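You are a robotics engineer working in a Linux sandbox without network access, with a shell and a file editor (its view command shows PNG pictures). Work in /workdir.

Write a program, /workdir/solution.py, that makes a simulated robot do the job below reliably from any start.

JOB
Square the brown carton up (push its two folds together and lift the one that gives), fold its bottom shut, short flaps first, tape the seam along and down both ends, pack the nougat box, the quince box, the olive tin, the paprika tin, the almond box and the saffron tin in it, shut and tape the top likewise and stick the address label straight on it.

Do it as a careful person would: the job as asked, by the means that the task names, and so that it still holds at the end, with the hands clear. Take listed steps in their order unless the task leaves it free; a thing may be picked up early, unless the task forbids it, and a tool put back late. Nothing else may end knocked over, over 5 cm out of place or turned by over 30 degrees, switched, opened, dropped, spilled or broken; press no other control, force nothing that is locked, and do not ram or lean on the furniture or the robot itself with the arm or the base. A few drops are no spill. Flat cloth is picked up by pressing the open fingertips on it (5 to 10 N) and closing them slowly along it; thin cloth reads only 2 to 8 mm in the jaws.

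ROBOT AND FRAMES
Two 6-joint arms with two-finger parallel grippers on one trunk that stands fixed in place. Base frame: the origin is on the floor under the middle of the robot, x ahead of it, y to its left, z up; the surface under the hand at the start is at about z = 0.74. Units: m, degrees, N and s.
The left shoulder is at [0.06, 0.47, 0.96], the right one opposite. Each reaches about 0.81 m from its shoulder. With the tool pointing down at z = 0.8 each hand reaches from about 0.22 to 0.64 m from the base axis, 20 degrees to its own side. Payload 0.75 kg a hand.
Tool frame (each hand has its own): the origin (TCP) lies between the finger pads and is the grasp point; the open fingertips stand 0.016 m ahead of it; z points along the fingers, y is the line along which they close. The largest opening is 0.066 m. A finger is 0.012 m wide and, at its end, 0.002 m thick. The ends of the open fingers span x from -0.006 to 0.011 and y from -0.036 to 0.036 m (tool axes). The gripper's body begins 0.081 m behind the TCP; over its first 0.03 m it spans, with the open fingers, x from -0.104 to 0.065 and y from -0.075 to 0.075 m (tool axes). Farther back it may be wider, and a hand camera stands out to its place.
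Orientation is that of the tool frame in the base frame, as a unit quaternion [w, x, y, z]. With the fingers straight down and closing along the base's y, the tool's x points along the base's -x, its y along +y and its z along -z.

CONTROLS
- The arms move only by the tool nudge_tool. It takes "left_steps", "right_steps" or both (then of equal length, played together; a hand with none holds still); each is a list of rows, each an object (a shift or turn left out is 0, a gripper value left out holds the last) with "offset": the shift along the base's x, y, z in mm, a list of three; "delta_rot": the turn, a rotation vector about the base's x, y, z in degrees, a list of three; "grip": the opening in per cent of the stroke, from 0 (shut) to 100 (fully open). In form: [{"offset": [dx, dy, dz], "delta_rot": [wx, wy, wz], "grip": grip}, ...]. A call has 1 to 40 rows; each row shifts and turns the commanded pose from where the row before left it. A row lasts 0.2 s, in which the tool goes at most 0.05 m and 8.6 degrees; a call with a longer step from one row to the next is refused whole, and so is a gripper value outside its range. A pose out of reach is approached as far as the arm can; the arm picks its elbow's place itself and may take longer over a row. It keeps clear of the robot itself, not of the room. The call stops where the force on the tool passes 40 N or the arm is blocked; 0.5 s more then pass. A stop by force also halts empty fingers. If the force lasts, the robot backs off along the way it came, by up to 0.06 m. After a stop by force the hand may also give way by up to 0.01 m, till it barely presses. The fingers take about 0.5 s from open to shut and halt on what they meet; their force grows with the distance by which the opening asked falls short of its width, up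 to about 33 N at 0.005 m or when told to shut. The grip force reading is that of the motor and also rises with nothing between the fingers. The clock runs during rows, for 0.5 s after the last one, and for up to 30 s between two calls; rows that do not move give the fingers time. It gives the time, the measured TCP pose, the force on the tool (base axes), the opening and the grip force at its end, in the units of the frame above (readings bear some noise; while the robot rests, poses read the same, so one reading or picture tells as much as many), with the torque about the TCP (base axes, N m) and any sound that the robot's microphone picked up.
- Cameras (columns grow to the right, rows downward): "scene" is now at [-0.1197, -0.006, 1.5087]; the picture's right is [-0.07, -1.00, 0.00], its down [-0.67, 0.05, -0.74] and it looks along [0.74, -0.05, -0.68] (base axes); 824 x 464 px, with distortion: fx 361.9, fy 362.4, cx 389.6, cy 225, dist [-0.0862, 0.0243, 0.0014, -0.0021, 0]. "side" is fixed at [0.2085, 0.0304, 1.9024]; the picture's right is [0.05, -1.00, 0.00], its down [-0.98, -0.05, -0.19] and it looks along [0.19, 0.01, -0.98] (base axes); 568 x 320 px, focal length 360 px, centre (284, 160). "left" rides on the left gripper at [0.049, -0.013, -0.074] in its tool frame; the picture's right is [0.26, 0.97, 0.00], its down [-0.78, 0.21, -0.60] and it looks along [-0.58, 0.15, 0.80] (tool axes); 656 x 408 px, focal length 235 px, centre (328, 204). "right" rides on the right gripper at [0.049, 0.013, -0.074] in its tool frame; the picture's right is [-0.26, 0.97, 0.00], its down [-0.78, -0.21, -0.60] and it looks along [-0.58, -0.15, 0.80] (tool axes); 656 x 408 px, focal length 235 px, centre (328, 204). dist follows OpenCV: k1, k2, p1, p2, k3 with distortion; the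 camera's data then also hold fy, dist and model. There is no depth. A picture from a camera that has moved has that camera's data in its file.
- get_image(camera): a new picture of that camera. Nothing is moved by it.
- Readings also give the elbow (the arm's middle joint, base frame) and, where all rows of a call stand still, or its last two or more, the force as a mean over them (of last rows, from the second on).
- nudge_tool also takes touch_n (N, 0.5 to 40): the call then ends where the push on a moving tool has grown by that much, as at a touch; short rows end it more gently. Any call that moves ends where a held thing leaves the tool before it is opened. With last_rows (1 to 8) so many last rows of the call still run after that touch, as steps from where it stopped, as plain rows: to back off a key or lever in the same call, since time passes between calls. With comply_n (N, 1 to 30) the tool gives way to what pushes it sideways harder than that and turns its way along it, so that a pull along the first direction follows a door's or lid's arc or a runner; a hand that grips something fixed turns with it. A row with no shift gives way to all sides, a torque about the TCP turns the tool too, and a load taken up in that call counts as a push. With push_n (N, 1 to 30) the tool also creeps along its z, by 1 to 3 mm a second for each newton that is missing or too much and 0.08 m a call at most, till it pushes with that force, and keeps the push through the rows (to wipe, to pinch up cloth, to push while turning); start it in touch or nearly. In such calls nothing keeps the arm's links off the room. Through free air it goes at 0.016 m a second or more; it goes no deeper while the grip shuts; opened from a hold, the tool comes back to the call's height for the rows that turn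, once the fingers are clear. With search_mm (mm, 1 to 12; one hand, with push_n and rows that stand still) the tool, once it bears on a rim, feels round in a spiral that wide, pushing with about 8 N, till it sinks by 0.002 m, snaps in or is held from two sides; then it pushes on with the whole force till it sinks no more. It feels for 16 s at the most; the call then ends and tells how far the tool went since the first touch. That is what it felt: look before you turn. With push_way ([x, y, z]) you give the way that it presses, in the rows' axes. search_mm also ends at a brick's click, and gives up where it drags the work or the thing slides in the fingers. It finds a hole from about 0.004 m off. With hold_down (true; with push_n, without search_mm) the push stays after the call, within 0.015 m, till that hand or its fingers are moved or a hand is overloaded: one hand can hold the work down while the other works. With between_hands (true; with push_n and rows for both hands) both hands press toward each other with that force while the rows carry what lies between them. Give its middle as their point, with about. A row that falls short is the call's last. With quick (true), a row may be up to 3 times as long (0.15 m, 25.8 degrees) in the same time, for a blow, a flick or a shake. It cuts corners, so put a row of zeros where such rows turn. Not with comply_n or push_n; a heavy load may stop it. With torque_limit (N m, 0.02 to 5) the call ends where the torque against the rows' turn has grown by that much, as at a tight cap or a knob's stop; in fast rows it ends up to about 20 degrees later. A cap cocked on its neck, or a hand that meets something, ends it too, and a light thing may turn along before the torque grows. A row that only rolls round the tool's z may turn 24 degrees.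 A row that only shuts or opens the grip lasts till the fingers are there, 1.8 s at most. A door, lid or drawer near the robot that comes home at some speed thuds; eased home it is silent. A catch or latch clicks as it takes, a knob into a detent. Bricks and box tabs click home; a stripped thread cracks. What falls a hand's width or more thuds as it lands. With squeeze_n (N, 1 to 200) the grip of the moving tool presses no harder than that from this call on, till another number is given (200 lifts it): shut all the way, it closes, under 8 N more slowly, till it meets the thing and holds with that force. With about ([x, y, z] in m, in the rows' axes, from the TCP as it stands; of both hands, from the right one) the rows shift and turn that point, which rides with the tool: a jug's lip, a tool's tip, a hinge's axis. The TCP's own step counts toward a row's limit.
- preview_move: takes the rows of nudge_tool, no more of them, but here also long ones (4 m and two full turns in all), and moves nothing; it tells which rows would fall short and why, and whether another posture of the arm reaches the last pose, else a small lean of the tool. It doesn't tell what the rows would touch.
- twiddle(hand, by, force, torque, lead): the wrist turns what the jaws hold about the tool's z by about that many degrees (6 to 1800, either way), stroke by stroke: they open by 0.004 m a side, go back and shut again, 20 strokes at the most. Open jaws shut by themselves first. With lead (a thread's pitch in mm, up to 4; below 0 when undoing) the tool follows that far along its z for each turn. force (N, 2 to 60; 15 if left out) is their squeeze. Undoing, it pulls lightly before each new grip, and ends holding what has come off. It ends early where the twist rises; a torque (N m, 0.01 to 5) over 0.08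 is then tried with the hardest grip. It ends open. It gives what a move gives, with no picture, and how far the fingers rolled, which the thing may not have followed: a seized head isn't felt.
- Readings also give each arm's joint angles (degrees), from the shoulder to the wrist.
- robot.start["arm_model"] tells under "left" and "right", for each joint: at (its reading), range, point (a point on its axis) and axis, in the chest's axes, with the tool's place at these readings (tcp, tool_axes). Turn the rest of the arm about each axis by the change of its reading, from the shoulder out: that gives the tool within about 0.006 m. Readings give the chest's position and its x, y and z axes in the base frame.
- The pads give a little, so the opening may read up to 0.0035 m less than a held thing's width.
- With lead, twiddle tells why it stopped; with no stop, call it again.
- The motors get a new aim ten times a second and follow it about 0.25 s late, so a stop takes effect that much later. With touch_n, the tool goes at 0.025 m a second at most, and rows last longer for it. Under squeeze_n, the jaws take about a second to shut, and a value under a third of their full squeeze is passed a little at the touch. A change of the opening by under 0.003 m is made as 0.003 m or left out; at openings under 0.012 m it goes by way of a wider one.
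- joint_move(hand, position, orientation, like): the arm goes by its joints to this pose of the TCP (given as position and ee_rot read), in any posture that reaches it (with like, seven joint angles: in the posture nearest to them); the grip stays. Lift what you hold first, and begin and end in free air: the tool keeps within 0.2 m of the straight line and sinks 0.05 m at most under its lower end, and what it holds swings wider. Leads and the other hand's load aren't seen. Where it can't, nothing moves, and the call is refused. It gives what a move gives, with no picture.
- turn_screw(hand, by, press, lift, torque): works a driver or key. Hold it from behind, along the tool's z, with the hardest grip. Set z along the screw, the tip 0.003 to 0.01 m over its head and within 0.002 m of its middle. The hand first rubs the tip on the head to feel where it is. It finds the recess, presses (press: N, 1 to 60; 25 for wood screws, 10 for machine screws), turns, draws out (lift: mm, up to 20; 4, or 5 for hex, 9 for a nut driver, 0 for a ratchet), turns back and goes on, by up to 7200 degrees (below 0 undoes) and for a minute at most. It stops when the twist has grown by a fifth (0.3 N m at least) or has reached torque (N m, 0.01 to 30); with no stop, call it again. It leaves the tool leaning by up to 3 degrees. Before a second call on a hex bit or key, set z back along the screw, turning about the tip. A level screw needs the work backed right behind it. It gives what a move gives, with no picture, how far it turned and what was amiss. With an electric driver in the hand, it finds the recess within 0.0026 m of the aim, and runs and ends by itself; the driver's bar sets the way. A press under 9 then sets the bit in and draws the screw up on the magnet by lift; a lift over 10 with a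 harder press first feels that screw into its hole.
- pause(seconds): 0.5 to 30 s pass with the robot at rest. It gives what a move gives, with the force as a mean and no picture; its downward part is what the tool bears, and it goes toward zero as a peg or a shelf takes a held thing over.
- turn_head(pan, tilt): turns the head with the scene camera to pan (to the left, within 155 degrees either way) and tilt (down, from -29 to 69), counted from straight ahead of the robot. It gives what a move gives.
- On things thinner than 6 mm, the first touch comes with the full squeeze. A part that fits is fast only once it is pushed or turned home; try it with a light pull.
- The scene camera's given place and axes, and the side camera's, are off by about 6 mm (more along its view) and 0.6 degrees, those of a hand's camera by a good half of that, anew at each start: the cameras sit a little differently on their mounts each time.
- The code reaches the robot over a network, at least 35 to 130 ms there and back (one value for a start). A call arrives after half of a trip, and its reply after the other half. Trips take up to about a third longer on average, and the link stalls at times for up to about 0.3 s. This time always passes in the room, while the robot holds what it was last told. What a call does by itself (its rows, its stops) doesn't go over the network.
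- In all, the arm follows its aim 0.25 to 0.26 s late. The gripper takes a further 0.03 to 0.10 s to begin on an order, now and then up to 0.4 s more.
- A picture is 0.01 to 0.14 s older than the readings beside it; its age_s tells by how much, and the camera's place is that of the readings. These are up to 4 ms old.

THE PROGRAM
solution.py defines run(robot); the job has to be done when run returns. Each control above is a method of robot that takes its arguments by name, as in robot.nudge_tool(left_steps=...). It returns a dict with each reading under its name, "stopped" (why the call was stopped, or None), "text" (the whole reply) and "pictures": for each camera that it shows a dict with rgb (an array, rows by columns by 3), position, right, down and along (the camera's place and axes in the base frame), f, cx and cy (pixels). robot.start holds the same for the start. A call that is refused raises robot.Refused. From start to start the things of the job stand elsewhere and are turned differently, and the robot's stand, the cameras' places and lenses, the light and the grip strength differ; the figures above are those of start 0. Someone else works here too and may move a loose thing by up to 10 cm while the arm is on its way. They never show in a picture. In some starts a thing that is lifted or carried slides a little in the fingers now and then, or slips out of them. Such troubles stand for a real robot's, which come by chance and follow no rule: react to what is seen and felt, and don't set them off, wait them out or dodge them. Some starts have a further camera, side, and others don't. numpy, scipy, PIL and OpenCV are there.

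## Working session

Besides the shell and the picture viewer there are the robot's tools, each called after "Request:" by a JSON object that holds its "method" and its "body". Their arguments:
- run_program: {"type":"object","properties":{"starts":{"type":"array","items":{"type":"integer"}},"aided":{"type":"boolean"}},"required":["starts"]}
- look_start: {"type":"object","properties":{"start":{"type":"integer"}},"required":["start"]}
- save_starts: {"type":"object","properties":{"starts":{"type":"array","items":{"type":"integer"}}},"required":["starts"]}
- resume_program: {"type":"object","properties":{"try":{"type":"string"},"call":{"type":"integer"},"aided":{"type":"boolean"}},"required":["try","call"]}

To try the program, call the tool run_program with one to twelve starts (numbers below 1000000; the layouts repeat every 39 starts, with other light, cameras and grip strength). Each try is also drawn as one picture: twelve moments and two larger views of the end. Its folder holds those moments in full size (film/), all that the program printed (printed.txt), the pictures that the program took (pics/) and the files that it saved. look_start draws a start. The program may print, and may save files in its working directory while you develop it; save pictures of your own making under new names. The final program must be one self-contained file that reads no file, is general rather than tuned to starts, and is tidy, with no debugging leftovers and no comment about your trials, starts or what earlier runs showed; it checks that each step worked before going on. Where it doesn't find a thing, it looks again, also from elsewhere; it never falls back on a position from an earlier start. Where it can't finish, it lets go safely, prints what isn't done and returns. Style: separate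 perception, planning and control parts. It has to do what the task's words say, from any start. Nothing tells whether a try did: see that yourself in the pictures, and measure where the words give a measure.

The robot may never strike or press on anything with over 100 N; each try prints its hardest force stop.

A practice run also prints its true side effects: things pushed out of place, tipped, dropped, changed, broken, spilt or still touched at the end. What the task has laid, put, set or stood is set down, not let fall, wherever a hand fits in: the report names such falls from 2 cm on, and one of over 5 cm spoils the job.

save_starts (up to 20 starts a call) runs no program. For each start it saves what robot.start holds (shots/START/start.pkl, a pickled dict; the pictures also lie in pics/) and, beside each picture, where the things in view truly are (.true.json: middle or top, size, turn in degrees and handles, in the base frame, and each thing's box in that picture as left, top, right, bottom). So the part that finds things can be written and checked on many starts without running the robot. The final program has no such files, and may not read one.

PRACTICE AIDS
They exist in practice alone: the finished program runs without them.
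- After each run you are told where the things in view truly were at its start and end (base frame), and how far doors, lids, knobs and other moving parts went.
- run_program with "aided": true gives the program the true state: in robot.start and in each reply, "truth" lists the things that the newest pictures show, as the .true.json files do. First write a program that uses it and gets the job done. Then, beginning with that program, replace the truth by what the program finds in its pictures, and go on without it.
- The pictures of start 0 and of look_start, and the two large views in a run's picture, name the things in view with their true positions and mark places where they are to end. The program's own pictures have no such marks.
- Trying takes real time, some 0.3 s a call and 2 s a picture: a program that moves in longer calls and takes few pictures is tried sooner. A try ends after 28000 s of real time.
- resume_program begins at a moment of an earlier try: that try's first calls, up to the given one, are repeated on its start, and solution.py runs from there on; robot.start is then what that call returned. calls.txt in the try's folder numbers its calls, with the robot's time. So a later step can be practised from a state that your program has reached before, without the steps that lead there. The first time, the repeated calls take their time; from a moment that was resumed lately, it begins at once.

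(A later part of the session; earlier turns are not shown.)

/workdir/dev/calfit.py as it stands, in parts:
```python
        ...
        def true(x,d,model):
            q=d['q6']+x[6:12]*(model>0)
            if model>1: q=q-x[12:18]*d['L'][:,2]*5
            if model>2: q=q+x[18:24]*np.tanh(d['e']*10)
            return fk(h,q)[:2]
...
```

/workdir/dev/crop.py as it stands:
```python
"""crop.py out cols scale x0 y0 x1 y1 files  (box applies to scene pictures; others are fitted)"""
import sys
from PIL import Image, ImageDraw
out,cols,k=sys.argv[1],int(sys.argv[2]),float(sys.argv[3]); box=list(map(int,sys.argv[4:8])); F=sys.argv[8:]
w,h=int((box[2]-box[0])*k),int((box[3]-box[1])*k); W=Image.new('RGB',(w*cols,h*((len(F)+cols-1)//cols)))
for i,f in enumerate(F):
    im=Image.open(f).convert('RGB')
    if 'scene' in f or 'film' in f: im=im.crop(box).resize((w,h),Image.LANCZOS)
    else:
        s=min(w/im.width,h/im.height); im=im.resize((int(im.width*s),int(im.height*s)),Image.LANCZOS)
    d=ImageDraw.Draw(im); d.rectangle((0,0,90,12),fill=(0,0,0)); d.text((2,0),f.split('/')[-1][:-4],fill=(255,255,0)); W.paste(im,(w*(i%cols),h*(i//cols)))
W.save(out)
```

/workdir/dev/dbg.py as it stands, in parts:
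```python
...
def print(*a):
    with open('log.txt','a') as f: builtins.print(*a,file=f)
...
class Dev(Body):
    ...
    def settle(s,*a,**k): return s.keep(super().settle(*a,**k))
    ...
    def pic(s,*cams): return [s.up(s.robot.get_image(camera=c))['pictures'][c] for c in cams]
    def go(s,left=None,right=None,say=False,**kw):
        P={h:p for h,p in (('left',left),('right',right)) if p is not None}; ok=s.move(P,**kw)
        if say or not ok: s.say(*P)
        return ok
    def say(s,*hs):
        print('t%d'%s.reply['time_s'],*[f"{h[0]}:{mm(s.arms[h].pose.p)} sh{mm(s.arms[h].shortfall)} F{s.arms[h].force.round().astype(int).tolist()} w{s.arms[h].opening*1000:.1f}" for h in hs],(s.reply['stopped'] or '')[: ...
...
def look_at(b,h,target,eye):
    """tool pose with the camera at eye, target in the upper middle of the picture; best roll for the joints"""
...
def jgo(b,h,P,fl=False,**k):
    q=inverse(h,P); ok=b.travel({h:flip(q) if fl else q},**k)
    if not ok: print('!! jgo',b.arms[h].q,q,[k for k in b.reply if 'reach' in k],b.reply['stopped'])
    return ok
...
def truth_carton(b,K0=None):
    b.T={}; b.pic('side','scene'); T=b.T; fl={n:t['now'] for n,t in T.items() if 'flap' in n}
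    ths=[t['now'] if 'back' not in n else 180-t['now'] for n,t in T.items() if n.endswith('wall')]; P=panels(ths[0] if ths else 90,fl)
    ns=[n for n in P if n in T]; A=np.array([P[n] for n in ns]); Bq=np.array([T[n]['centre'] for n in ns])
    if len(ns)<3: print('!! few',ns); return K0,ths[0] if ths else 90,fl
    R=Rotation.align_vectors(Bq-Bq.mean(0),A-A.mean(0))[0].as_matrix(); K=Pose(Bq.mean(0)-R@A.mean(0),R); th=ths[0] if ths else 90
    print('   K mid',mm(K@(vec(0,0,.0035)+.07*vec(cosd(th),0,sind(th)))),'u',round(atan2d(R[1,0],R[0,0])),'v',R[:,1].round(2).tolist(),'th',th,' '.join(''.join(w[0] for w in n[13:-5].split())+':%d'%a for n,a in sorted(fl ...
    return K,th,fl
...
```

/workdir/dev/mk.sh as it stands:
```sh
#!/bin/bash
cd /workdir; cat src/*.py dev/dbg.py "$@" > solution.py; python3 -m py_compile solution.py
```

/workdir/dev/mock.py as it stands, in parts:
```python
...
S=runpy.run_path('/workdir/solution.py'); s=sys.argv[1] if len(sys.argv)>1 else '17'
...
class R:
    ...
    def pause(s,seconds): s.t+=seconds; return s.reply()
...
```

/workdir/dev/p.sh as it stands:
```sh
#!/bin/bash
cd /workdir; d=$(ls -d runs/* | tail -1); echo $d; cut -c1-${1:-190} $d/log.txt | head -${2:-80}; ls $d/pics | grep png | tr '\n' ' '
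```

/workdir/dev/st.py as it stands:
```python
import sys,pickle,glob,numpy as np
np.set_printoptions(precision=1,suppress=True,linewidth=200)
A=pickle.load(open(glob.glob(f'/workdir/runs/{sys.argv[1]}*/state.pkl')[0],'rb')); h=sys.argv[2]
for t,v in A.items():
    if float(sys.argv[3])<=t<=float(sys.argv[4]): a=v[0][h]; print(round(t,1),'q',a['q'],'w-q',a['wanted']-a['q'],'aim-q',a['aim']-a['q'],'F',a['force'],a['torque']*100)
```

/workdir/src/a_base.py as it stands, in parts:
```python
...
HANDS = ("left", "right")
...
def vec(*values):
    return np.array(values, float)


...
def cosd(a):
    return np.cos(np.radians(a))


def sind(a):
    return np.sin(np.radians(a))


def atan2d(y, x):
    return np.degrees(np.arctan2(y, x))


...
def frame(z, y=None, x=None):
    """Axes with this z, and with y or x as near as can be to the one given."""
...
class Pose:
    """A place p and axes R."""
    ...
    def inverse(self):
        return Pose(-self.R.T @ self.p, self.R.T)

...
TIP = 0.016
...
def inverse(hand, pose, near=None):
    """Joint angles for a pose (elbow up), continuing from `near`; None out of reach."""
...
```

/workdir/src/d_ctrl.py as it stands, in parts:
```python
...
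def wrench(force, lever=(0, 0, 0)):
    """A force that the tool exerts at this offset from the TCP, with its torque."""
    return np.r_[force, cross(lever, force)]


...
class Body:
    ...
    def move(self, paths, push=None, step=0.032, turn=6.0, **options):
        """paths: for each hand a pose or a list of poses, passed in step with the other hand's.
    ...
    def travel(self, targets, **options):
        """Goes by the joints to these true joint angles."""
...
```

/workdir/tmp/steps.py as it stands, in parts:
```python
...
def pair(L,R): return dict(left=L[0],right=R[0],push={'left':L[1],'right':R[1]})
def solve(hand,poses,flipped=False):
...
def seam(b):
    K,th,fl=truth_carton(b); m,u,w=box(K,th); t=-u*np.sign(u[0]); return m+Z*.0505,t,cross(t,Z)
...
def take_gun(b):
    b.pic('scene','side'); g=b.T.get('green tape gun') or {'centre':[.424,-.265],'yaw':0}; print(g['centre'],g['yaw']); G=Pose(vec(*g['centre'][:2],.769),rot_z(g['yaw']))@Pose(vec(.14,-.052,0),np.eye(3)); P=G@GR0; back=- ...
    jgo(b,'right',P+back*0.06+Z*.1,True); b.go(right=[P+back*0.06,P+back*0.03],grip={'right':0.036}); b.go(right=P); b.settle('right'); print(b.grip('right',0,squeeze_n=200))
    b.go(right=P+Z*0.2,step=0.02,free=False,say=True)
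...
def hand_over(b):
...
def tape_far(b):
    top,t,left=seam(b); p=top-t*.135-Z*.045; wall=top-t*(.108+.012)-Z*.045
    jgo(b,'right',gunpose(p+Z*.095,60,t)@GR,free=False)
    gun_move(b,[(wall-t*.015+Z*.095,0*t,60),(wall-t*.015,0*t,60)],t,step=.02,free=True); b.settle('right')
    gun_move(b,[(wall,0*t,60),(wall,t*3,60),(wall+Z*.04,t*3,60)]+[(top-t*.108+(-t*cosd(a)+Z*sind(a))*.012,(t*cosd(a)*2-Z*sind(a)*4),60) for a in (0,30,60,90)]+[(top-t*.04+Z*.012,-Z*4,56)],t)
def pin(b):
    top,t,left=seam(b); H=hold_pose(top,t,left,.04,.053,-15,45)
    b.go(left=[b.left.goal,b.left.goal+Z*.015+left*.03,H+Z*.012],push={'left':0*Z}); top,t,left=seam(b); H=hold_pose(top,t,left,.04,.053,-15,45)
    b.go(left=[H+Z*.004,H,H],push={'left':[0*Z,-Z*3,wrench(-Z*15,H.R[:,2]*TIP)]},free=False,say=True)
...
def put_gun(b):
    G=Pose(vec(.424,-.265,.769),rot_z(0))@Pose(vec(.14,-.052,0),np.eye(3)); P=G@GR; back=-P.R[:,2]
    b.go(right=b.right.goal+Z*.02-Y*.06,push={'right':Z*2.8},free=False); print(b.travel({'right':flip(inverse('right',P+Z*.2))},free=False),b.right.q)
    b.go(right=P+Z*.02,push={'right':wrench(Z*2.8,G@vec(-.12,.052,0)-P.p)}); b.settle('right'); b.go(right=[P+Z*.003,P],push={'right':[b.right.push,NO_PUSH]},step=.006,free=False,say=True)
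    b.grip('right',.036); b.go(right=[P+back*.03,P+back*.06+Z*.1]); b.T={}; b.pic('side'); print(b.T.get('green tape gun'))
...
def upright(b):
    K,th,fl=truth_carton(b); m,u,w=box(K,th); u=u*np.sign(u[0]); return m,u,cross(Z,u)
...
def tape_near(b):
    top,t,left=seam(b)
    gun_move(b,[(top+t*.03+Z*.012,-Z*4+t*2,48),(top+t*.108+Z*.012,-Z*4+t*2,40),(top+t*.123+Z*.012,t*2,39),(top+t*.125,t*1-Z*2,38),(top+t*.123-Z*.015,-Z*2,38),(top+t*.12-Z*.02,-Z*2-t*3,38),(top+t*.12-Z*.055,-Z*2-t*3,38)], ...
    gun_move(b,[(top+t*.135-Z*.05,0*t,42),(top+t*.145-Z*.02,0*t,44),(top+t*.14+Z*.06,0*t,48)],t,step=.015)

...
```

View /workdir/tmp/a.png

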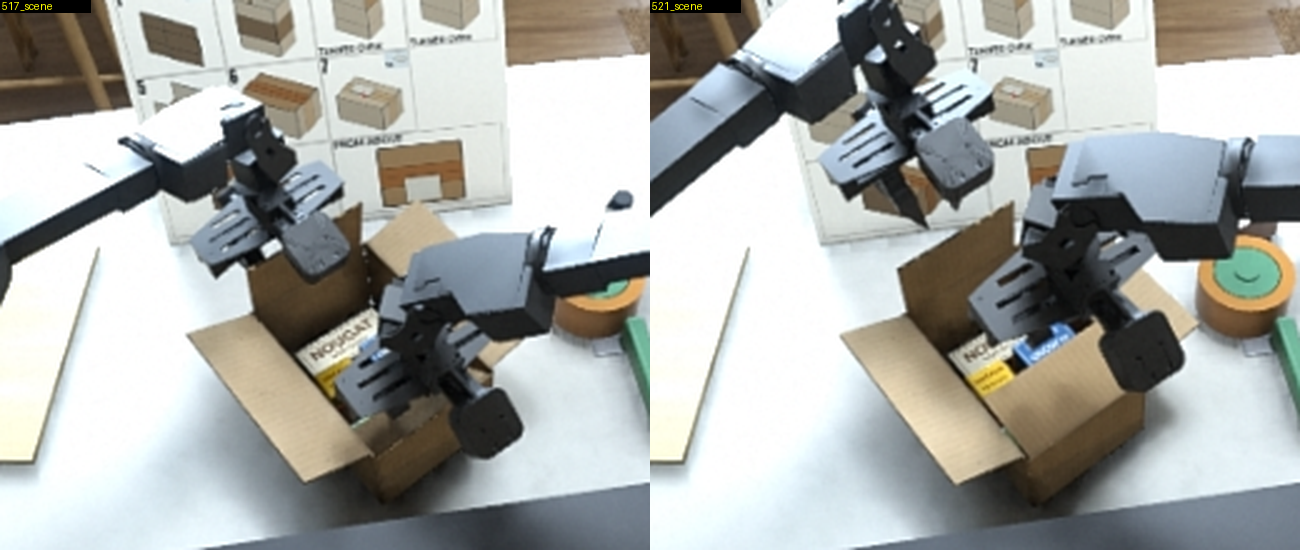

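```bash
cd /workdir; cat >> tmp/steps.py <<'EOF'

def fold2(hinge,inw,stops,R,k,rest=0):
    """stops: (angle, radius); k: N m per degree"""
    P=[];F=[]; z=R[:,2]; lean=atan2d(z@inw,-z[2])
    for a,r in stops:
        d=Z*cosd(a)+inw*sind(a); n=Z*sind(a)-inw*cosd(a); p=hinge+d*r
        if a<-lean:
            n=-(Z*sind(lean)+inw*cosd(lean)); p=hinge+d*.07+z*(.07-r)
        P.append(Pose(p-R@vec(.0025,0,TIP)+n*(.0015+.0085*abs(n@R[:,0])+.002*abs(n@R[:,1])),R))
        F.append(wrench(-n*k*min(a-rest,.22*max(a,0)+24)/r,z*TIP))
    return P,F
def short_top(b):
    m,u,w=upright(b); out={'left':u,'right':-u}
    R={'left':frame(-Z-w*np.tan(np.radians(20)),x=w),'right':frame(-Z*cosd(22)+u*sind(22),x=u)}
    def paths(S,k=.0028): return pair(*[fold2(m+Z*.045+out[h]*.1065,-out[h],S,R[h],k) for h in HANDS])
    p=paths([(0,.055)]); S={h:p[h][0]+out[h]*.018 for h in HANDS}
    q={h:inverse(h,S[h]+Z*.04) for h in HANDS}; print(q); b.travel(q,grip={h:0 for h in HANDS}); b.move(S); b.settle(*HANDS); b.say(*HANDS)
    b.go(**paths([(0,.055),(20,.055),(45,.055)]),step=.006,free=False,say=True); truth_carton(b)
    b.go(**paths([(65,.048),(90,.04),(110,.04),(133,.042)]),step=.006,free=False,say=True); b.robot.pause(seconds=8); truth_carton(b)
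    b.go(**paths([(110,.04),(80,.04),(60,.04)],0),step=.01,free=False); b.move({h:b.arms[h].goal+Z*.06 for h in HANDS}); truth_carton(b)
def long_top(b):
    m,u,w=upright(b); out={'left':w,'right':-w}
    D={'left':w*cosd(25)-u*sind(25),'right':-w}; R={h:frame(-Z*cosd(45)-D[h]*sind(45),x=-Z) for h in HANDS}
    def paths(A,k=.0058): return pair(*[fold2(m+Z*.049+out[h]*.0715,-out[h],[(a,.052) for a in A],R[h],k,-73) for h in HANDS])
    p=paths([-75]); S={h:p[h][0]+out[h]*.02 for h in HANDS}; B={h:S[h]-S[h].R[:,2]*.035 for h in HANDS}
    print([solve(h,[B[h]+Z*.05,S[h]]+paths(range(-75,91,15))[h]) for h in HANDS])
    q={h:inverse(h,B[h]+Z*.05) for h in HANDS}; b.travel(q); b.move({h:[B[h],S[h]] for h in HANDS}); b.settle(*HANDS); b.say(*HANDS)
    for A in ((-75,-60,-45,-30),(-15,0,15,30),(50,70,90)): b.go(**paths(A),step=.008,free=False,say=True); K,th,fl=truth_carton(b)
    assert min(a for n,a in fl.items() if 'top' in n)>70
EOF
cat > tmp/e.py <<'EOF'
def run(robot):
    b=Dev(robot)
    short_top(b); long_top(b); hand_over(b)
    for i in range(3):
        take_gun(b)
        if b.right.opening>.015: break
        b.go(right=b.right.goal+Z*.08)
    tape_far(b); pin(b); tape_near(b); b.go(left=[b.left.goal,b.left.goal+Z*.03+Y*.03,b.left.goal+Z*.08+Y*.1],push={'left':0*Z}); put_gun(b); seam(b)
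    b.go(right=b.right.goal+Z*.05)
    for eye in (vec(.33,-.41,.97),vec(.30,-.41,.88),vec(.40,-.29,.88)):
        jgo(b,'right',look_at(b,'right',vec(.437,-.415,.815),eye) or b.right.goal); b.pic('right')
    print(b.T.get('address label'))
EOF
cat dev/mock.py; dev/mk.sh tmp/steps.py tmp/e.py; sed -i 's/    assert min(a for n,a in fl.items() if .top. in n)>70/    assert min([a for n,a in fl.items() if "top" in n] or [90])>70 or MOCK/' tmp/steps.py; echo "import os; MOCK=os.getcwd().startswith('/tmp/mock')" >> dev/dbg.py; dev/mk.sh tmp/steps.py tmp/e.py; python3 dev/mock.py 17 "0.392,0.01,29,1" 067 605; cut -c1-200 /tmp/mock/log.txt | head -24
```

```text
"""kinematic dry run of solution.py: mock.py START"""
import sys,os,json,pickle,glob,runpy,numpy as np
from scipy.spatial.transform import Rotation as Rot
S=runpy.run_path('/workdir/solution.py'); s=sys.argv[1] if len(sys.argv)>1 else '17'
st=pickle.load(open(f'/workdir/shots/{s}/start.pkl','rb')); T={}
for f in glob.glob(f'/workdir/shots/{s}/pics/*.true.json'):
    for t in json.load(open(f))['things']: T[t['name']]=t
if len(sys.argv)>2:
    x,y,yaw,up=eval(sys.argv[2]); Rm=S['rot_z'](yaw)@S['rot_x'](90*up); K=S['Pose'](np.array([x,y,.859 if up<0 else .7925])-Rm@np.array([0,0,.0735]),Rm)
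    for n in [n for n in T if n.startswith('brown')]: del T[n]
    for n,c in S['panels'](90,{}).items(): T[n]={'name':n,'centre':K@c,'yaw':yaw,'tilt':0,**({} if n=='brown carton' else {'now':0 if 'flap' in n else 90})}
T.setdefault('green tape gun',{'name':'green tape gun','centre':[0.424,-0.265,0.769],'yaw':0.0,'tilt':0,'foot_top_z':[0,0]})
st['truth']=list(T.values())
class Refused(Exception): pass
class R:
    Refused=Refused
    def __init__(s):
        s.start=st; s.t=0; s.w={h:.066 for h in S['HANDS']}; s.n=0; s.warn={}
        s.q={h:np.delete(st[h+'_joint angles'],2) for h in S['HANDS']}; s.P={h:S['forward'](h,s.q[h]) for h in S['HANDS']}
        if len(sys.argv)>3:
            A=pickle.load(open(glob.glob(f'/workdir/runs/{sys.argv[3]}*/state.pkl')[0],'rb')); A=A[max(t for t in A if len(sys.argv)<5 or t<=float(sys.argv[4]))][0]
            s.q={h:A[h]['q'] for h in A}; s.P={h:S['forward'](h,s.q[h]) for h in S['HANDS']}; s.n=0; st.update(s.reply())
    def reply(s):
        r={'stopped':None,'text':'','time_s':s.t,'truth':st['truth'],'head pan, tilt':st['head pan, tilt']}; s.n+=1
        for h,q in s.q.items():
            P=S['forward'](h,q); r|={h+'_position':P.p,h+'_ee_rot':np.roll(Rot.from_matrix(P.R).as_quat(),1),h+'_joint angles':np.insert(q,2,0),h+'_ft_force':[0,0,0],h+'_ft_torque':[0,0,0],h+'_gripper_width':s.w[h],h+'_grip_force':0,h+'_mean force':[0,0,0]}
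        return r
    def nudge_tool(s,left_steps=None,right_steps=None,**k):
        if left_steps and right_steps: assert len(left_steps)==len(right_steps)
        for h,rows in (('left',left_steps),('right',right_steps)):
            for r in rows or []:
                d=np.array(r.get('offset',[0,0,0]))/1000; w=np.array(r.get('delta_rot',[0,0,0.])); assert np.linalg.norm(d)<=.05 and np.linalg.norm(w)<=8.6 and len(rows)<=40
                s.P[h]=S['Pose'](s.P[h].p+d,S['from_rotvec'](w)@s.P[h].R); q=S['inverse'](h,s.P[h],s.q[h])
                if q is not None: s.q[h]=q
                if S['platform_clearance'](s.P[h])<-.003 or (s.P[h]@S['HAND_HULL'][:-2])[:,2].min()<.745: s.warn.setdefault((s.n,h),s.P[h].p.round(2).tolist())
                if 'grip' in r: s.w[h]=r['grip']*.00066
        s.t+=.5+.2*len(left_steps or right_steps); return s.reply()
    def joint_move(s,hand,position,orientation,like):
        s.q[hand]=np.delete(like,2); s.P[hand]=S['forward'](hand,s.q[hand]); s.t+=3; return s.reply()
    def pause(s,seconds): s.t+=seconds; return s.reply()
    def turn_head(s,pan,tilt): return s.reply()
    def get_image(s,camera): return {'pictures':{camera:st['pictures'][camera]},'truth':st['truth'],'stopped':None}
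os.makedirs('/tmp/mock',exist_ok=True); os.chdir('/tmp/mock'); open('log.txt','w').close(); r=R(); S['run'](r); print('mock ok',r.n,'calls',round(r.t),'s','hull',r.warn, [l.strip()[:150] for l in open('log.txt') if l.startswith(('none','!!'))])
   K mid [392, 10, 792] u 29 v [0.0, -0.0, 1.0] th 90  err 0 12
{'left': array([ 39.5,  38.8,  54.8,   7.8,  67.8, -23.2]), 'right': array([  69.2,   12.1,   99.2,  -17.7,   52.9, -131. ])}
t10 l:[506, 70, 924] sh[-1, 1, -14] F[0, 0, 0] w0.0 r:[270, -55, 920] sh[-2, -4, -14] F[0, 0, 0] w0.0  
t12 l:[445, 40, 895] sh[8, 7, 1] F[0, 0, 0] w0.0 r:[329, -30, 886] sh[-6, 1, 8] F[0, 0, 0] w0.0  
   K mid [392, 10, 792] u 29 v [0.0, -0.0, 1.0] th 90  err 0 12
t16 l:[461, 57, 808] sh[-8, -9, 20] F[0, 0, 0] w0.0 r:[316, -32, 810] sh[8, 5, 19] F[0, 0, 0] w0.0  
   K mid [392, 10, 792] u 29 v [0.0, -0.0, 1.0] th 90  err 0 12
   K mid [392, 10, 792] u 29 v [0.0, -0.0, 1.0] th 90  err 0 12
   K mid [392, 10, 792] u 29 v [0.0, -0.0, 1.0] th 90  err 0 12
[(np.float64(6.26206623368455), array([ 61.3,  -7.2, 137.9, -68.7,  18.9,  86.1])), (24.167106930953103, array([  21.4,   40.2,   65.7,   44.8,   84.1, -106.5]))]
t34 l:[309, 156, 849] sh[5, -2, 5] F[0, 0, 0] w0.0 r:[470, -133, 861] sh[1, 1, -8] F[0, 0, 0] w0.0  
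t37 l:[334, 101, 904] sh[-1, 7, -9] F[0, 0, 0] w0.0 r:[442, -82, 907] sh[5, -9, -13] F[0, 0, 0] w0.0  
   K mid [392, 10, 792] u 29 v [0.0, -0.0, 1.0] th 90  err 0 12
t39 l:[359, 53, 899] sh[2, 6, 2] F[0, 0, 0] w0.0 r:[410, -30, 894] sh[10, -11, 8] F[0, 0, 0] w0.0  
   K mid [392, 10, 792] u 29 v [0.0, -0.0, 1.0] th 90  err 0 12
t41 l:[372, 31, 852] sh[3, 2, 10] F[0, 0, 0] w0.0 r:[400, -19, 840] sh[6, 3, 22] F[0, 0, 0] w0.0  
   K mid [392, 10, 792] u 29 v [0.0, -0.0, 1.0] th 90  err 0 12Traceback (most recent call last):
  File "/workdir/dev/mock.py", line 43, in <module>
    os.makedirs('/tmp/mock',exist_ok=True); os.chdir('/tmp/mock'); open('log.txt','w').close(); r=R(); S['run'](r); print('mock ok',r.n,'calls',round(r.t),'s','hull',r.warn, [l.strip()[:150] for l in open('log.txt') if l.startswith(('none','!!'))])
                                                                                                       ~~~~~~~~^^^
  File "/workdir/solution.py", line 772, in run
    short_top(b); long_top(b); hand_over(b)
                  ~~~~~~~~^^^
  File "/workdir/solution.py", line 769, in long_top
    assert min([a for n,a in fl.items() if "top" in n] or [90])>70 or MOCK
           ^^^^^^^^^^^^^^^^^^^^^^^^^^^^^^^^^^^^^^^^^^^^^^^^^^^^^^^^^^^^^^^
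AssertionError
```

```bash
cd /workdir; sed -i "s#^import os; MOCK=.*#import os, sys; MOCK='mock' in sys.argv[0] or any('mock.py' in a for a in sys.orig_argv)#" dev/dbg.py; dev/mk.sh tmp/steps.py tmp/e.py; python3 dev/mock.py 17 "0.392,0.01,29,1" 067 605
```

```text
mock ok 87 calls 160 s hull {} []
```

Request:
{"method": "resume_program", "body": {"try": "067_start17", "call": 451, "aided": true}}

```text
start 17: the program ran to its end; ended at 744 s after 99 calls; force stops 0; side effects: none; picture: runs/068_start17/film.png
truly, at the start (base frame, m): brown carton middle [0.406, 0.068, 0.742], turned -90.0 degrees; nougat box middle [0.415, 0.449, 0.762], turned 79.0 degrees; brown carton inside top [0.363, 0.068, 0.813], turned -90.0 degrees; quince box middle [0.484, 0.383, 0.767], turned 79.0 degrees; olive tin middle [0.503, 0.485, 0.765], turned 79.0 degrees; paprika tin middle [0.56, 0.358, 0.77], turned 79.0 degrees; almond box middle [0.582, 0.469, 0.768], turned 79.0 degrees; saffron tin middle [0.634, 0.401, 0.762], turned 79.0 degrees; address label middle [0.437, -0.415, 0.815], turned -90.0 degrees; brown carton back bottom flap middle [0.322, -0.072, 0.751], turned to 0.0 degrees (shut 90.0, open 0.0); brown carton front bottom flap middle [0.322, 0.068, 0.742], turned to 0.0 degrees (shut 90.0, open 0.0); brown carton left bottom flap middle [0.326, 0.103, 0.748], turned to 0.0 degrees (shut 90.0, open 0.0); brown carton back wall middle [0.405, -0.072, 0.751], turned to 178.0 degrees (shut 90.0, open 0.0); brown carton left wall middle [0.406, 0.103, 0.748], turned to 2.0 degrees (shut 90.0, open 0.0); goods board middle [0.513, 0.43, 0.745], turned 79.0 degrees; brown carton back top flap middle [0.489, -0.072, 0.751], turned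 to 0.0 degrees (shut 90.0, open 0.0)
truly, at the end (base frame, m): brown carton middle [0.359, 0.061, 0.79], turned 35.0 degrees; nougat box middle [0.448, 0.034, 0.759], turned -57.0 degrees; brown carton inside top [0.4, 0.002, 0.748], turned 35.0 degrees; quince box middle [0.424, -0.021, 0.76], turned 116.0 degrees; olive tin middle [0.34, -0.011, 0.762], turned -58.0 degrees; paprika tin middle [0.382, 0.034, 0.763], turned 125.0 degrees; almond box middle [0.413, -0.023, 0.795], turned 126.0 degrees; saffron tin middle [0.382, 0.035, 0.795], turned -56.0 degrees; address label middle [0.437, -0.415, 0.815], turned -90.0 degrees; label feeder middle [0.475, -0.415, 0.777], turned -90.0 degrees; green tape gun middle [0.419, -0.266, 0.769], turned 2.0 degrees; brown carton front top flap middle [0.372, 0.042, 0.865], turned to 40.6 degrees (shut 90.0, open 0.0); brown carton right top flap middle [0.459, 0.043, 0.837], turned to 85.7 degrees (shut 90.0, open 0.0); brown carton left top flap middle [0.342, -0.039, 0.837], turned to 85.7 degrees (shut 90.0, open 0.0); brown carton back top flap middle [0.429, -0.038, 0.866], turned to 38.9 degrees (shut 90.0, open 0.0); brown carton right wall middle [0.488, 0.064, 0.79], turned to 89.9 degrees (shut 90.0, open 0.0)
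truly, parts that move: brown carton back bottom flap turns from 90 (shut) to 0 (open) degrees: 0 at the start, 0 to 90.2 on the way, 90.1 at the end; brown carton front bottom flap turns from 90 (shut) to 0 (open) degrees: 0 at the start, 0 to 90.2 on the way, 90 at the end; brown carton left bottom flap turns from 90 (shut) to 0 (open) degrees: 0 at the start, 0 to 89.9 on the way, 89.7 at the end; brown carton back wall turns from 90 (shut) to 0 (open) degrees: 178 at the start, 90.1 to 178 on the way, 90.1 at the end; brown carton left wall turns from 90 (shut) to 0 (open) degrees: 2 at the start, 2 to 89.9 on the way, 89.9 at the end; brown carton back top flap turns from 90 (shut) to 0 (open) degrees: 0 at the start, -74.6 to 90.4 on the way, 38.9 at the end; brown carton front top flap turns from 90 (shut) to 0 (open) degrees: -71.8 at the start, -71.8 to 90.4 on the way, 40.6 at the end; brown carton right top flap turns from 90 (shut) to 0 (open) degrees: -1.3 at the start, -1.3 to 135.9 on the way, 85.7 at the end
```

```bash
cd /workdir; dev/p.sh 200
```

```text
runs/068_start17
   K mid [392, 10, 790] u 29 v [-0.0, 0.0, 1.0] th 87.2 bt:-74 ft:-71 lt:-1 rt:-1 err 1 8
{'left': array([ 39.3,  37.9,  57.2,   8.1,  66.5, -24.2]), 'right': array([  69.4,   12.6,   99.1,  -17.9,   52.7, -130.2])}
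t616 l:[502, 74, 906] sh[1, 0, 0] F[-4, 3, -1] w0.5 r:[266, -58, 904] sh[1, 1, 0] F[0, 4, 0] w0.0  
t619 l:[464, 56, 899] sh[-11, -8, -6] F[8, -2, 2] w0.0 r:[317, -26, 890] sh[5, -2, 1] F[-5, -4, 2] w0.0  
   K mid [392, 12, 790] u 29 v [0.0, 0.0, 1.0] th 87.2 bt:-74 ft:-71 lb:89 lt:41 rt:29 err 1 8
t623 l:[453, 47, 825] sh[1, 1, 1] F[-1, -4, 3] w0.3 r:[325, -29, 826] sh[-1, 2, 1] F[3, 1, 4] w0.0  
   K mid [392, 12, 790] u 29 v [-0.0, 0.0, 1.0] th 87.2 lb:89 lt:135 rb:89 rt:135 err 1 8
   K mid [392, 12, 790] u 29 v [-0.0, 0.0, 1.0] th 87.2 bt:-74 ft:-71 lt:80 rt:81 err 1 8
   K mid [392, 12, 790] u 29 v [-0.0, 0.0, 1.0] th 87.2 bt:-74 ft:-71 lt:80 rt:81 err 1 8
[(np.float64(6.321649207882473), array([ 61.3,  -7. , 138.5, -70.6,  18.8,  88.2])), (23.56334683994048, array([  21.6,   40.7,   65.2,   44.8,   84. , -106.6]))]
t643 l:[313, 155, 851] sh[1, 1, 0] F[1, -3, -2] w0.5 r:[471, -131, 850] sh[0, 0, 0] F[-4, -2, 0] w0.0  
t646 l:[334, 110, 892] sh[-1, 0, 0] F[0, 1, -4] w0.5 r:[445, -85, 894] sh[3, -4, -2] F[2, -1, -3] w0.0  
   K mid [388, 13, 790] u 30 v [0.0, -0.0, 1.0] th 87.2 bb:90 bt:-29 fb:90 ft:-25 lt:80 rt:81 err 1 8
t649 l:[361, 64, 895] sh[0, -4, 4] F[-8, 14, 5] w0.0 r:[432, -45, 901] sh[-11, 6, -2] F[1, -8, 4] w0.0  
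   K mid [392, 7, 790] u 32 v [0.0, -0.0, 1.0] th 89.9 bb:90 bt:23 fb:90 ft:23 lt:82 rt:82 err 1 8
t651 l:[378, 36, 857] sh[-3, -2, 3] F[-2, 5, 8] w0.3 r:[419, -22, 858] sh[-13, 9, 1] F[3, -2, 8] w0.0  
   K mid [399, 1, 790] u 36 v [-0.0, -0.0, 1.0] th 89.9 bb:90 bt:90 fb:90 ft:90 lt:89 rt:89 err 1 9
   K mid [399, 1, 790] u 36 v [-0.0, -0.0, 1.0] th 89.9 bb:90 bt:90 fb:90 ft:90 lt:90 rt:90 err 1 9
[[71, 37, 84, -51, 42, 85], [71, 37, 84, 129, -42, -95]]
   K mid [399, 1, 790] u 36 v [-0.0, -0.0, 1.0] th 89.9 bb:90 bt:90 ft:30 lt:90 rt:90 err 1 8
t661 l:[349, -33, 858] sh[-1, -1, 2] F[-4, 6, 10] w65.8  
t662 l:[349, -33, 857] sh[-1, -1, 3] F[-5, 6, 24] w65.5  
t665 l:[350, -33, 857] sh[-2, -1, 2] F[-4, 5, 23] w65.5  
[0.424, -0.265] 0
0.0224
t678 r:[385, -283, 958] sh[1, 2, 7] F[0, 0, -6] w22.1  
   K mid [399, 1, 790] u 36 v [0.0, 0.0, 1.0] th 89.9 bt:90 ft:90 lb:89 lt:90 rt:90 err 1 8
t688 roller [509, 77, 786] sh [0, 3, 9] F [2, 2, -3] M [-18, 21, 3] w22.1 Lsh [-2, -1, 2] 
t696 roller [443, 18, 846] sh [-11, 5, 6] F [11, 9, -4] M [-9, 27, -6] w22.1 Lsh [-2, 0, 2] 
   K mid [399, 0, 790] u 36 v [0.0, 0.0, 1.0] th 89.9 bt:90 ft:90 lb:89 lt:90 rt:90 err 1 8
t700 l:[334, 15, 873] sh[0, 0, 0] F[1, -3, -2] w65.5  left hand out of reach, a 
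   K mid [398, 1, 789] u 35 v [0.0, 0.0, 1.0] th 89.9 bt:86 fb:90 ft:86 lb:89 lt:89 rt:89 err 2 8
t701 l:[334, 16, 872] sh[0, 0, 0] F[2, -3, -1] w65.5  left hand out of reach, a 
   K mid [398, 1, 789] u 35 v [0.0, 0.0, 1.0] th 89.9 bt:86 fb:90 ft:86 lb:89 lt:89 rt:89 err 2 8
t709 roller [304, -71, 785] sh [-4, 2, 0] F [-1, -2, -2] M [-38, 37, -6] w22.1 Lsh [-4, -3, -1] 
   gun ([235, -121, 915], 35.0, 90, [[165, -170, 957]], [774, 1057]) expect [240, -115, 912] [171, -162, 956] M [-38.  37.  -6.] []
t712 roller [285, -79, 901] sh [-1, -1, -1] F [0, 0, -6] M [-9, 20, 0] w22.1 Lsh [-3, -3, -1] 
True [  46.6   -9.5  130.3  127.8  -39.7 -100. ]
t725 r:[384, -282, 769] sh[-3, 0, -4] F[-5, -3, 10] w22.1  
{'name': 'green tape gun', 'centre': [0.419, -0.266, 0.769], 'size': [0.307, 0.125, 0.058], 'yaw': 2.0, 'tilt': 0, 'foot_top_z': [0.74, 0.798], 'handles': [[0.327, -0.287, 0.769]]}
   K mid [401, 2, 790] u 35 v [-0.0, -0.0, 1.0] th 89.9 bt:38 ft:40 lt:85 rt:85 err 1 6
{'name': 'address label', 'centre': [0.437, -0.415, 0.815], 'size': [0.06, 0.09, 0.0], 'yaw': -90.0, 'tilt': 0, 'foot_top_z': [0.814, 0.816]}
510_scene.png 511_side.png 512_scene.png 519_side.png 520_scene.png 523_side.png 524_scene.png 527_side.png 528_scene.png 529_side.png 530_scene.png 537_side.png 538_scene.png 540_side.png 541_scene.png 543_side.png 544_scene.png 545_side.png 546_scene.png 549_side.png 550_scene.png 558_scene.png 559_side.png 567_side.png 568_scene.png 577_side.png 578_scene.png 580_side.png 581_scene.png 583_side.png 584_scene.png 586_scene.png 598_side.png 599_side.png 600_scene.png 605_right.png 607_right.png 609_right.png 
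```

View /workdir/runs/068_start17/film.png

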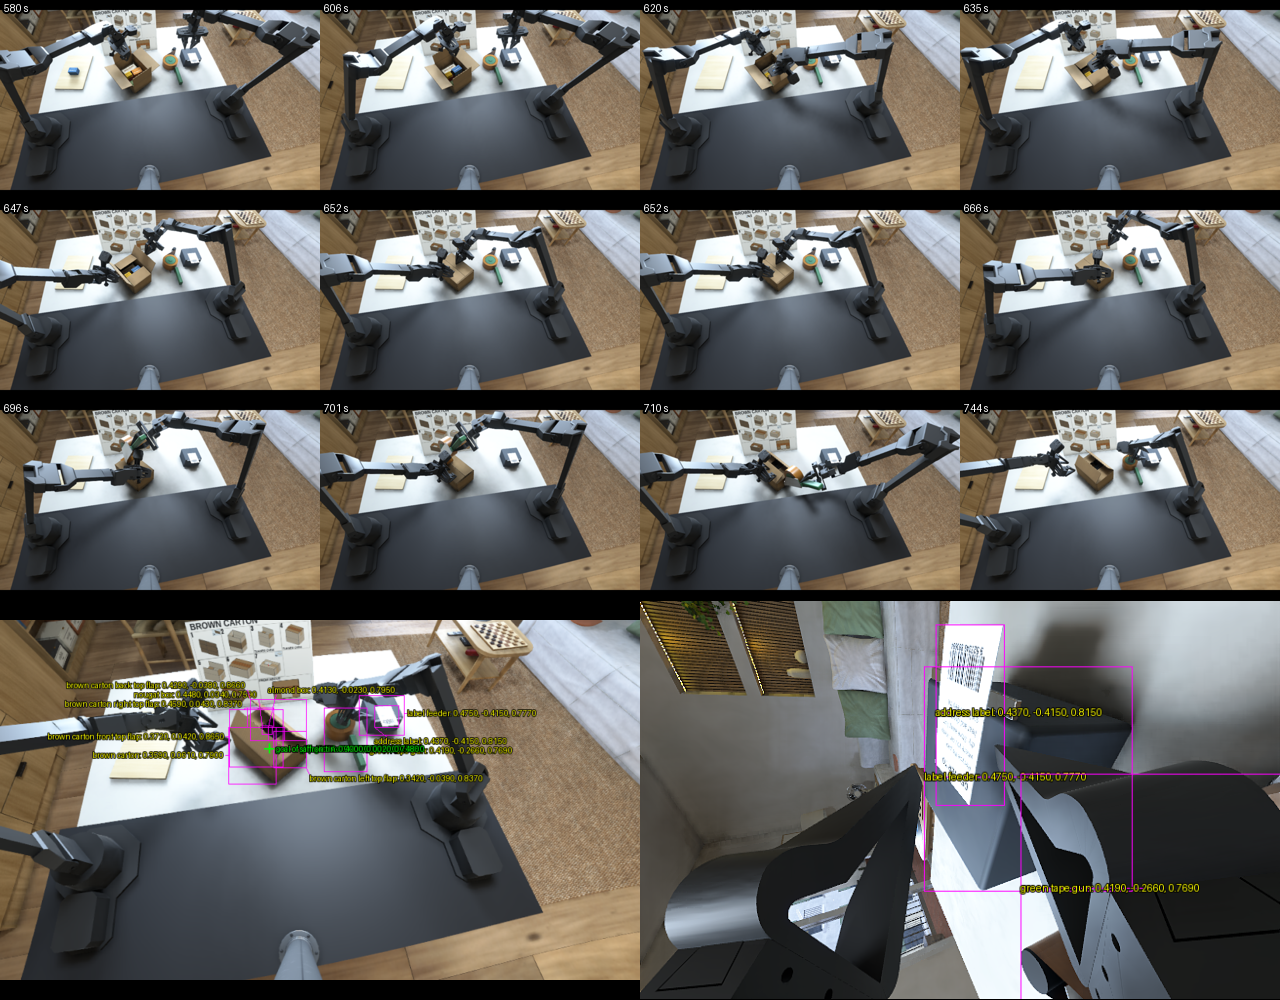

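```bash
cd /workdir; P=runs/068_start17/pics; python3 dev/crop.py tmp/a.png 3 2 250 10 480 230 $P/578_scene.png $P/581_scene.png $P/586_scene.png $P/600_scene.png $P/605_right.png $P/607_right.png; grep -n "69[0-9]\.\|70[0-9]\." runs/068_start17/calls.txt | cut -c1-250; python3 dev/st.py 068 left 695 703;  python3 dev/st.py 068 right 686 703
```

```text
516:516 690.8 s nudge_tool
517:517 696.0 s nudge_tool
518:518 696.1 s get_image
519:519 696.1 s get_image
520:520 700.1 s nudge_tool
521:521 700.1 s get_image
522:522 700.2 s get_image
523:523 701.0 s nudge_tool
524:524 701.1 s get_image
525:525 701.2 s get_image
526:526 709.4 s nudge_tool
527:527 709.5 s get_image
696.0 q [ 70.   37.9  83.  -50.6  43.2  83. ] w-q [ 0.1 -0.5  0.4  0.2 -0.1  0.8] aim-q [-0.2  1.6  1.2  1.3 -0.2  1.2] F [-3.   2.8 19.5] [  35. -126.   27.]
700.1 q [ 58.4  22.1 109.7   0.7   4.4  -2. ] w-q [0. 0. 0. 0. 0. 0.] aim-q [ 0.  -1.1 -0.6  0.  -0.2  0. ] F [ 1.2 -3.1 -1.6] [ 4.  5. -1.]
701.0 q [ 58.3  22.1 110.1   5.9   4.   -7.3] w-q [0. 0. 0. 0. 0. 0.] aim-q [ 0.  -1.1 -0.6  0.  -0.2  0. ] F [ 1.9 -2.9 -0.8] [5. 1. 2.]
686.4 q [41.1 50.6 26.2 44.3 75.8 81.7] w-q [ 0.1 -0.5 -0.4  0.4 -0.2 -0.1] aim-q [-0.1 -1.1 -1.7  0.4 -0.1  0.3] F [-6.1 -5.  -5.7] [-5. 12. -1.]
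688.3 q [41.1 47.3 50.9 51.1 61.4 63.5] w-q [ 0.1 -0.  -1.5 -0.5  0.9  1.1] aim-q [-0.2 -1.1 -1.3  0.7  0.2  0. ] F [ 2.2  2.5 -3.4] [-18.  21.   3.]
690.8 q [41.1 47.3 49.2 50.6 62.4 64.8] w-q [ 0.1  0.   0.2 -0.  -0.1 -0.2] aim-q [-0.2 -1.  -1.6  0.4  0.   0. ] F [-4.4 -4.  -4.9] [-5. 14.  1.]
696.0 q [41.4 20.9 86.8 57.6 52.6 51.9] w-q [ 0.9 -1.1  0.7  0.   0.6 -1. ] aim-q [ 1.2 -2.8  0.8  0.5  0.5 -1. ] F [11.3  8.8 -3.5] [-9. 27. -6.]
700.1 q [42.2 20.2 87.3 57.6 53.3 51.3] w-q [ 0.1 -0.4  0.2 -0.  -0.  -0.4] aim-q [ 0.3 -2.2  0.3  0.5 -0.2 -0.5] F [ 3.1  2.4 -2.2] [ 4. -2. -7.]
701.0 q [42.2 20.2 87.4 57.7 53.3 51.3] w-q [ 0.1 -0.4  0.1 -0.   0.  -0.4] aim-q [ 0.3 -2.1  0.3  0.5 -0.1 -0.4] F [ 3.5  2.5 -2.4] [ 3. -1. -3.]
```

View /workdir/tmp/a.png

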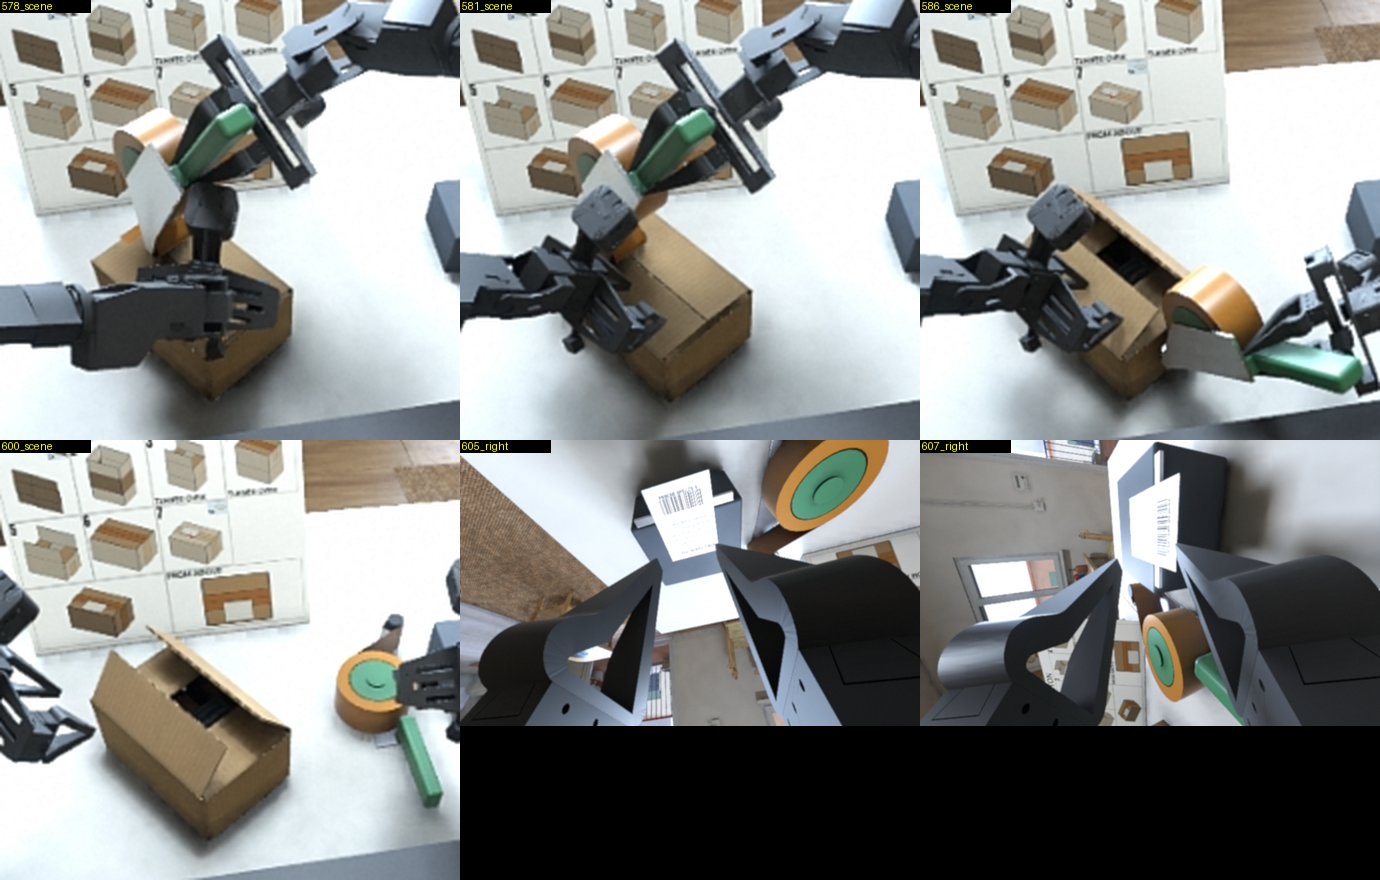

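```bash
cd /workdir; P=runs/068_start17/pics; python3 - <<'EOF'
from PIL import Image, ImageDraw
P='runs/068_start17/pics/'
F=[('568_scene',(290,30,450,170)),('578_scene',(290,50,410,170)),('581_scene',(290,50,410,170)),('577_side',(215,70,335,190)),('580_side',(215,70,335,190)),('599_side',(215,70,415,190)),('559_side',(300,70,420,190)),('600_scene',(400,70,500,170))]
W=Image.new('RGB',(1440,720))
for i,(f,b) in enumerate(F):
    im=Image.open(P+f+'.png').convert('RGB').crop(b); s=360/max(im.size); im=im.resize((int(im.width*s),int(im.height*s)),Image.LANCZOS); ImageDraw.Draw(im).text((2,2),f,fill=(255,0,0)); W.paste(im,(360*(i%4),360*(i//4)))
W.save('tmp/a.png')
EOF
grep -h "roller" runs/05[5-9]*/log.txt runs/06[0-3]*/log.txt | cut -c1-150 | tail -14; ls runs/068_start17/film
```

```text
t304 roller [499, 54, 865] sh [-3, 1, -1] F [7, 7, -2] M [1, -3, -4] w21.6 Lsh [-2, 2, -7] 
t311 roller [435, 21, 915] sh [-19, -18, 6] F [-1, 0, 0] M [-4, -4, -4] w0.0 Lsh [2, 4, -7] 
t294 roller [493, 56, 861] sh [-1, 1, 3] F [6, 5, -4] M [-18, 24, 1] w21.8 Lsh [2, 1, 2] 
t301 roller [418, 7, 925] sh [-5, -2, -5] F [9, 10, 3] M [-10, 16, -7] w21.8 Lsh [3, 2, 2] 
t314 roller [254, -78, 903] sh [7, 2, 6] F [0, -1, -3] M [-17, 39, 2] w21.8 Lsh [-1, -1, 2] 
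t316 roller [253, -73, 886] sh [13, -1, 4] F [-7, -4, 1] M [-56, 77, -37] w22.1 Lsh [-1, -1, 2] 
t317 roller [258, -75, 853] sh [8, 1, 2] F [-7, -4, 1] M [-52, 93, -25] w21.8 Lsh [-2, -2, 2] 
t319 roller [252, -82, 854] sh [2, 1, 0] F [2, 3, -4] M [-7, 26, 8] w21.8 Lsh [-2, -1, 2] 
t320 roller [238, -89, 852] sh [2, 1, 2] F [1, 2, -5] M [-8, 25, 5] w21.8 Lsh [-2, -1, 2] 
t322 roller [234, -88, 892] sh [2, -2, -3] F [-2, 2, -4] M [-7, 22, -6] w21.8 Lsh [-2, -1, 2] 
t324 roller [239, -88, 952] sh [2, 0, -3] F [-1, -1, -6] M [-4, 19, -4] w21.8 Lsh [-2, -1, 2] 
00_580s.png
01_606s.png
02_620s.png
03_635s.png
04_647s.png
05_652s.png
06_652s.png
07_666s.png
08_696s.png
09_701s.png
10_710s.png
11_744s.png
```

View /workdir/tmp/a.png

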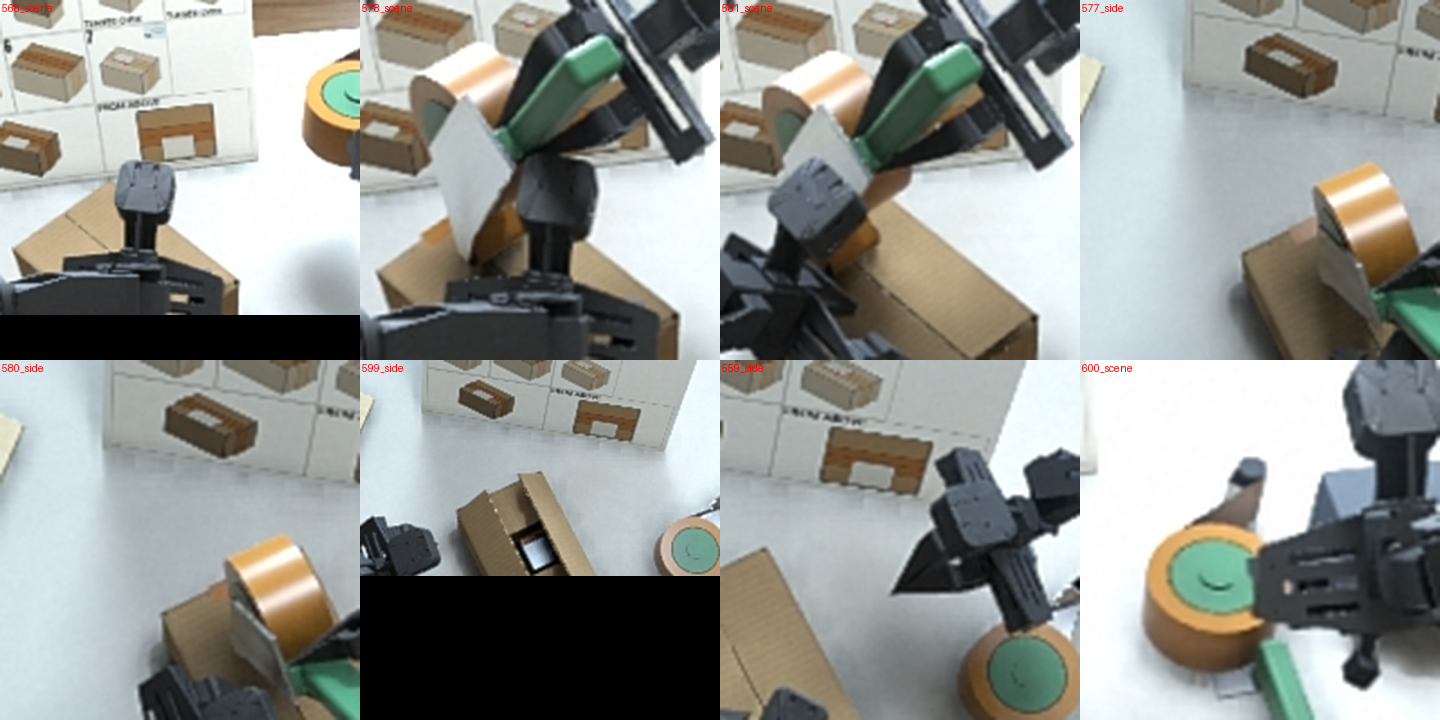

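```bash
cd /workdir; P=runs/068_start17/pics; python3 - <<'EOF'
from PIL import Image, ImageDraw
P='runs/068_start17/pics/'
F=[('605_right',(220,0,460,240)),('607_right',(230,0,470,240)),('609_right',(230,0,470,240))]
W=Image.new('RGB',(1440,480))
for i,(f,b) in enumerate(F):
    im=Image.open(P+f+'.png').convert('RGB').crop(b); s=480/max(im.size); im=im.resize((int(im.width*s),int(im.height*s)),Image.LANCZOS); ImageDraw.Draw(im).text((2,2),f,fill=(255,0,0)); W.paste(im,(480*(i%4),0))
W.save('tmp/a.png')
import json,glob
for f in glob.glob('shots/17/pics/*side*.true.json'):
    for t in json.load(open(f))['things']:
        if 'label' in t['name']: print(t)
for n in ('605','607','609'):
    d=json.load(open(P+n+'_right.json')); print({k:v for k,v in d.items() if k in('position','right','down','along','f')})
EOF
```

```text
{'name': 'address label', 'centre': [0.437, -0.415, 0.815], 'size': [0.06, 0.09, 0.0], 'yaw': -90.0, 'tilt': 0, 'foot_top_z': [0.814, 0.816], 'box': [449, 173, 473, 208]}
{'position': [0.3331, -0.4074, 0.9676], 'right': [0.1828, 0.9792, 0.0884], 'down': [0.554, -0.1769, 0.8135], 'along': [0.8122, -0.0998, -0.5748], 'f': 235.1}
{'position': [0.2992, -0.3991, 0.8771], 'right': [-0.4301, -0.0137, -0.9027], 'down': [-0.3338, 0.9314, 0.145], 'along': [0.8388, 0.3638, -0.4053], 'f': 235.1}
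{'position': [0.4005, -0.2834, 0.879], 'right': [-0.1098, 0.4069, -0.9068], 'down': [0.7815, 0.5991, 0.1743], 'along': [0.6141, -0.6896, -0.3838], 'f': 235.1}
```

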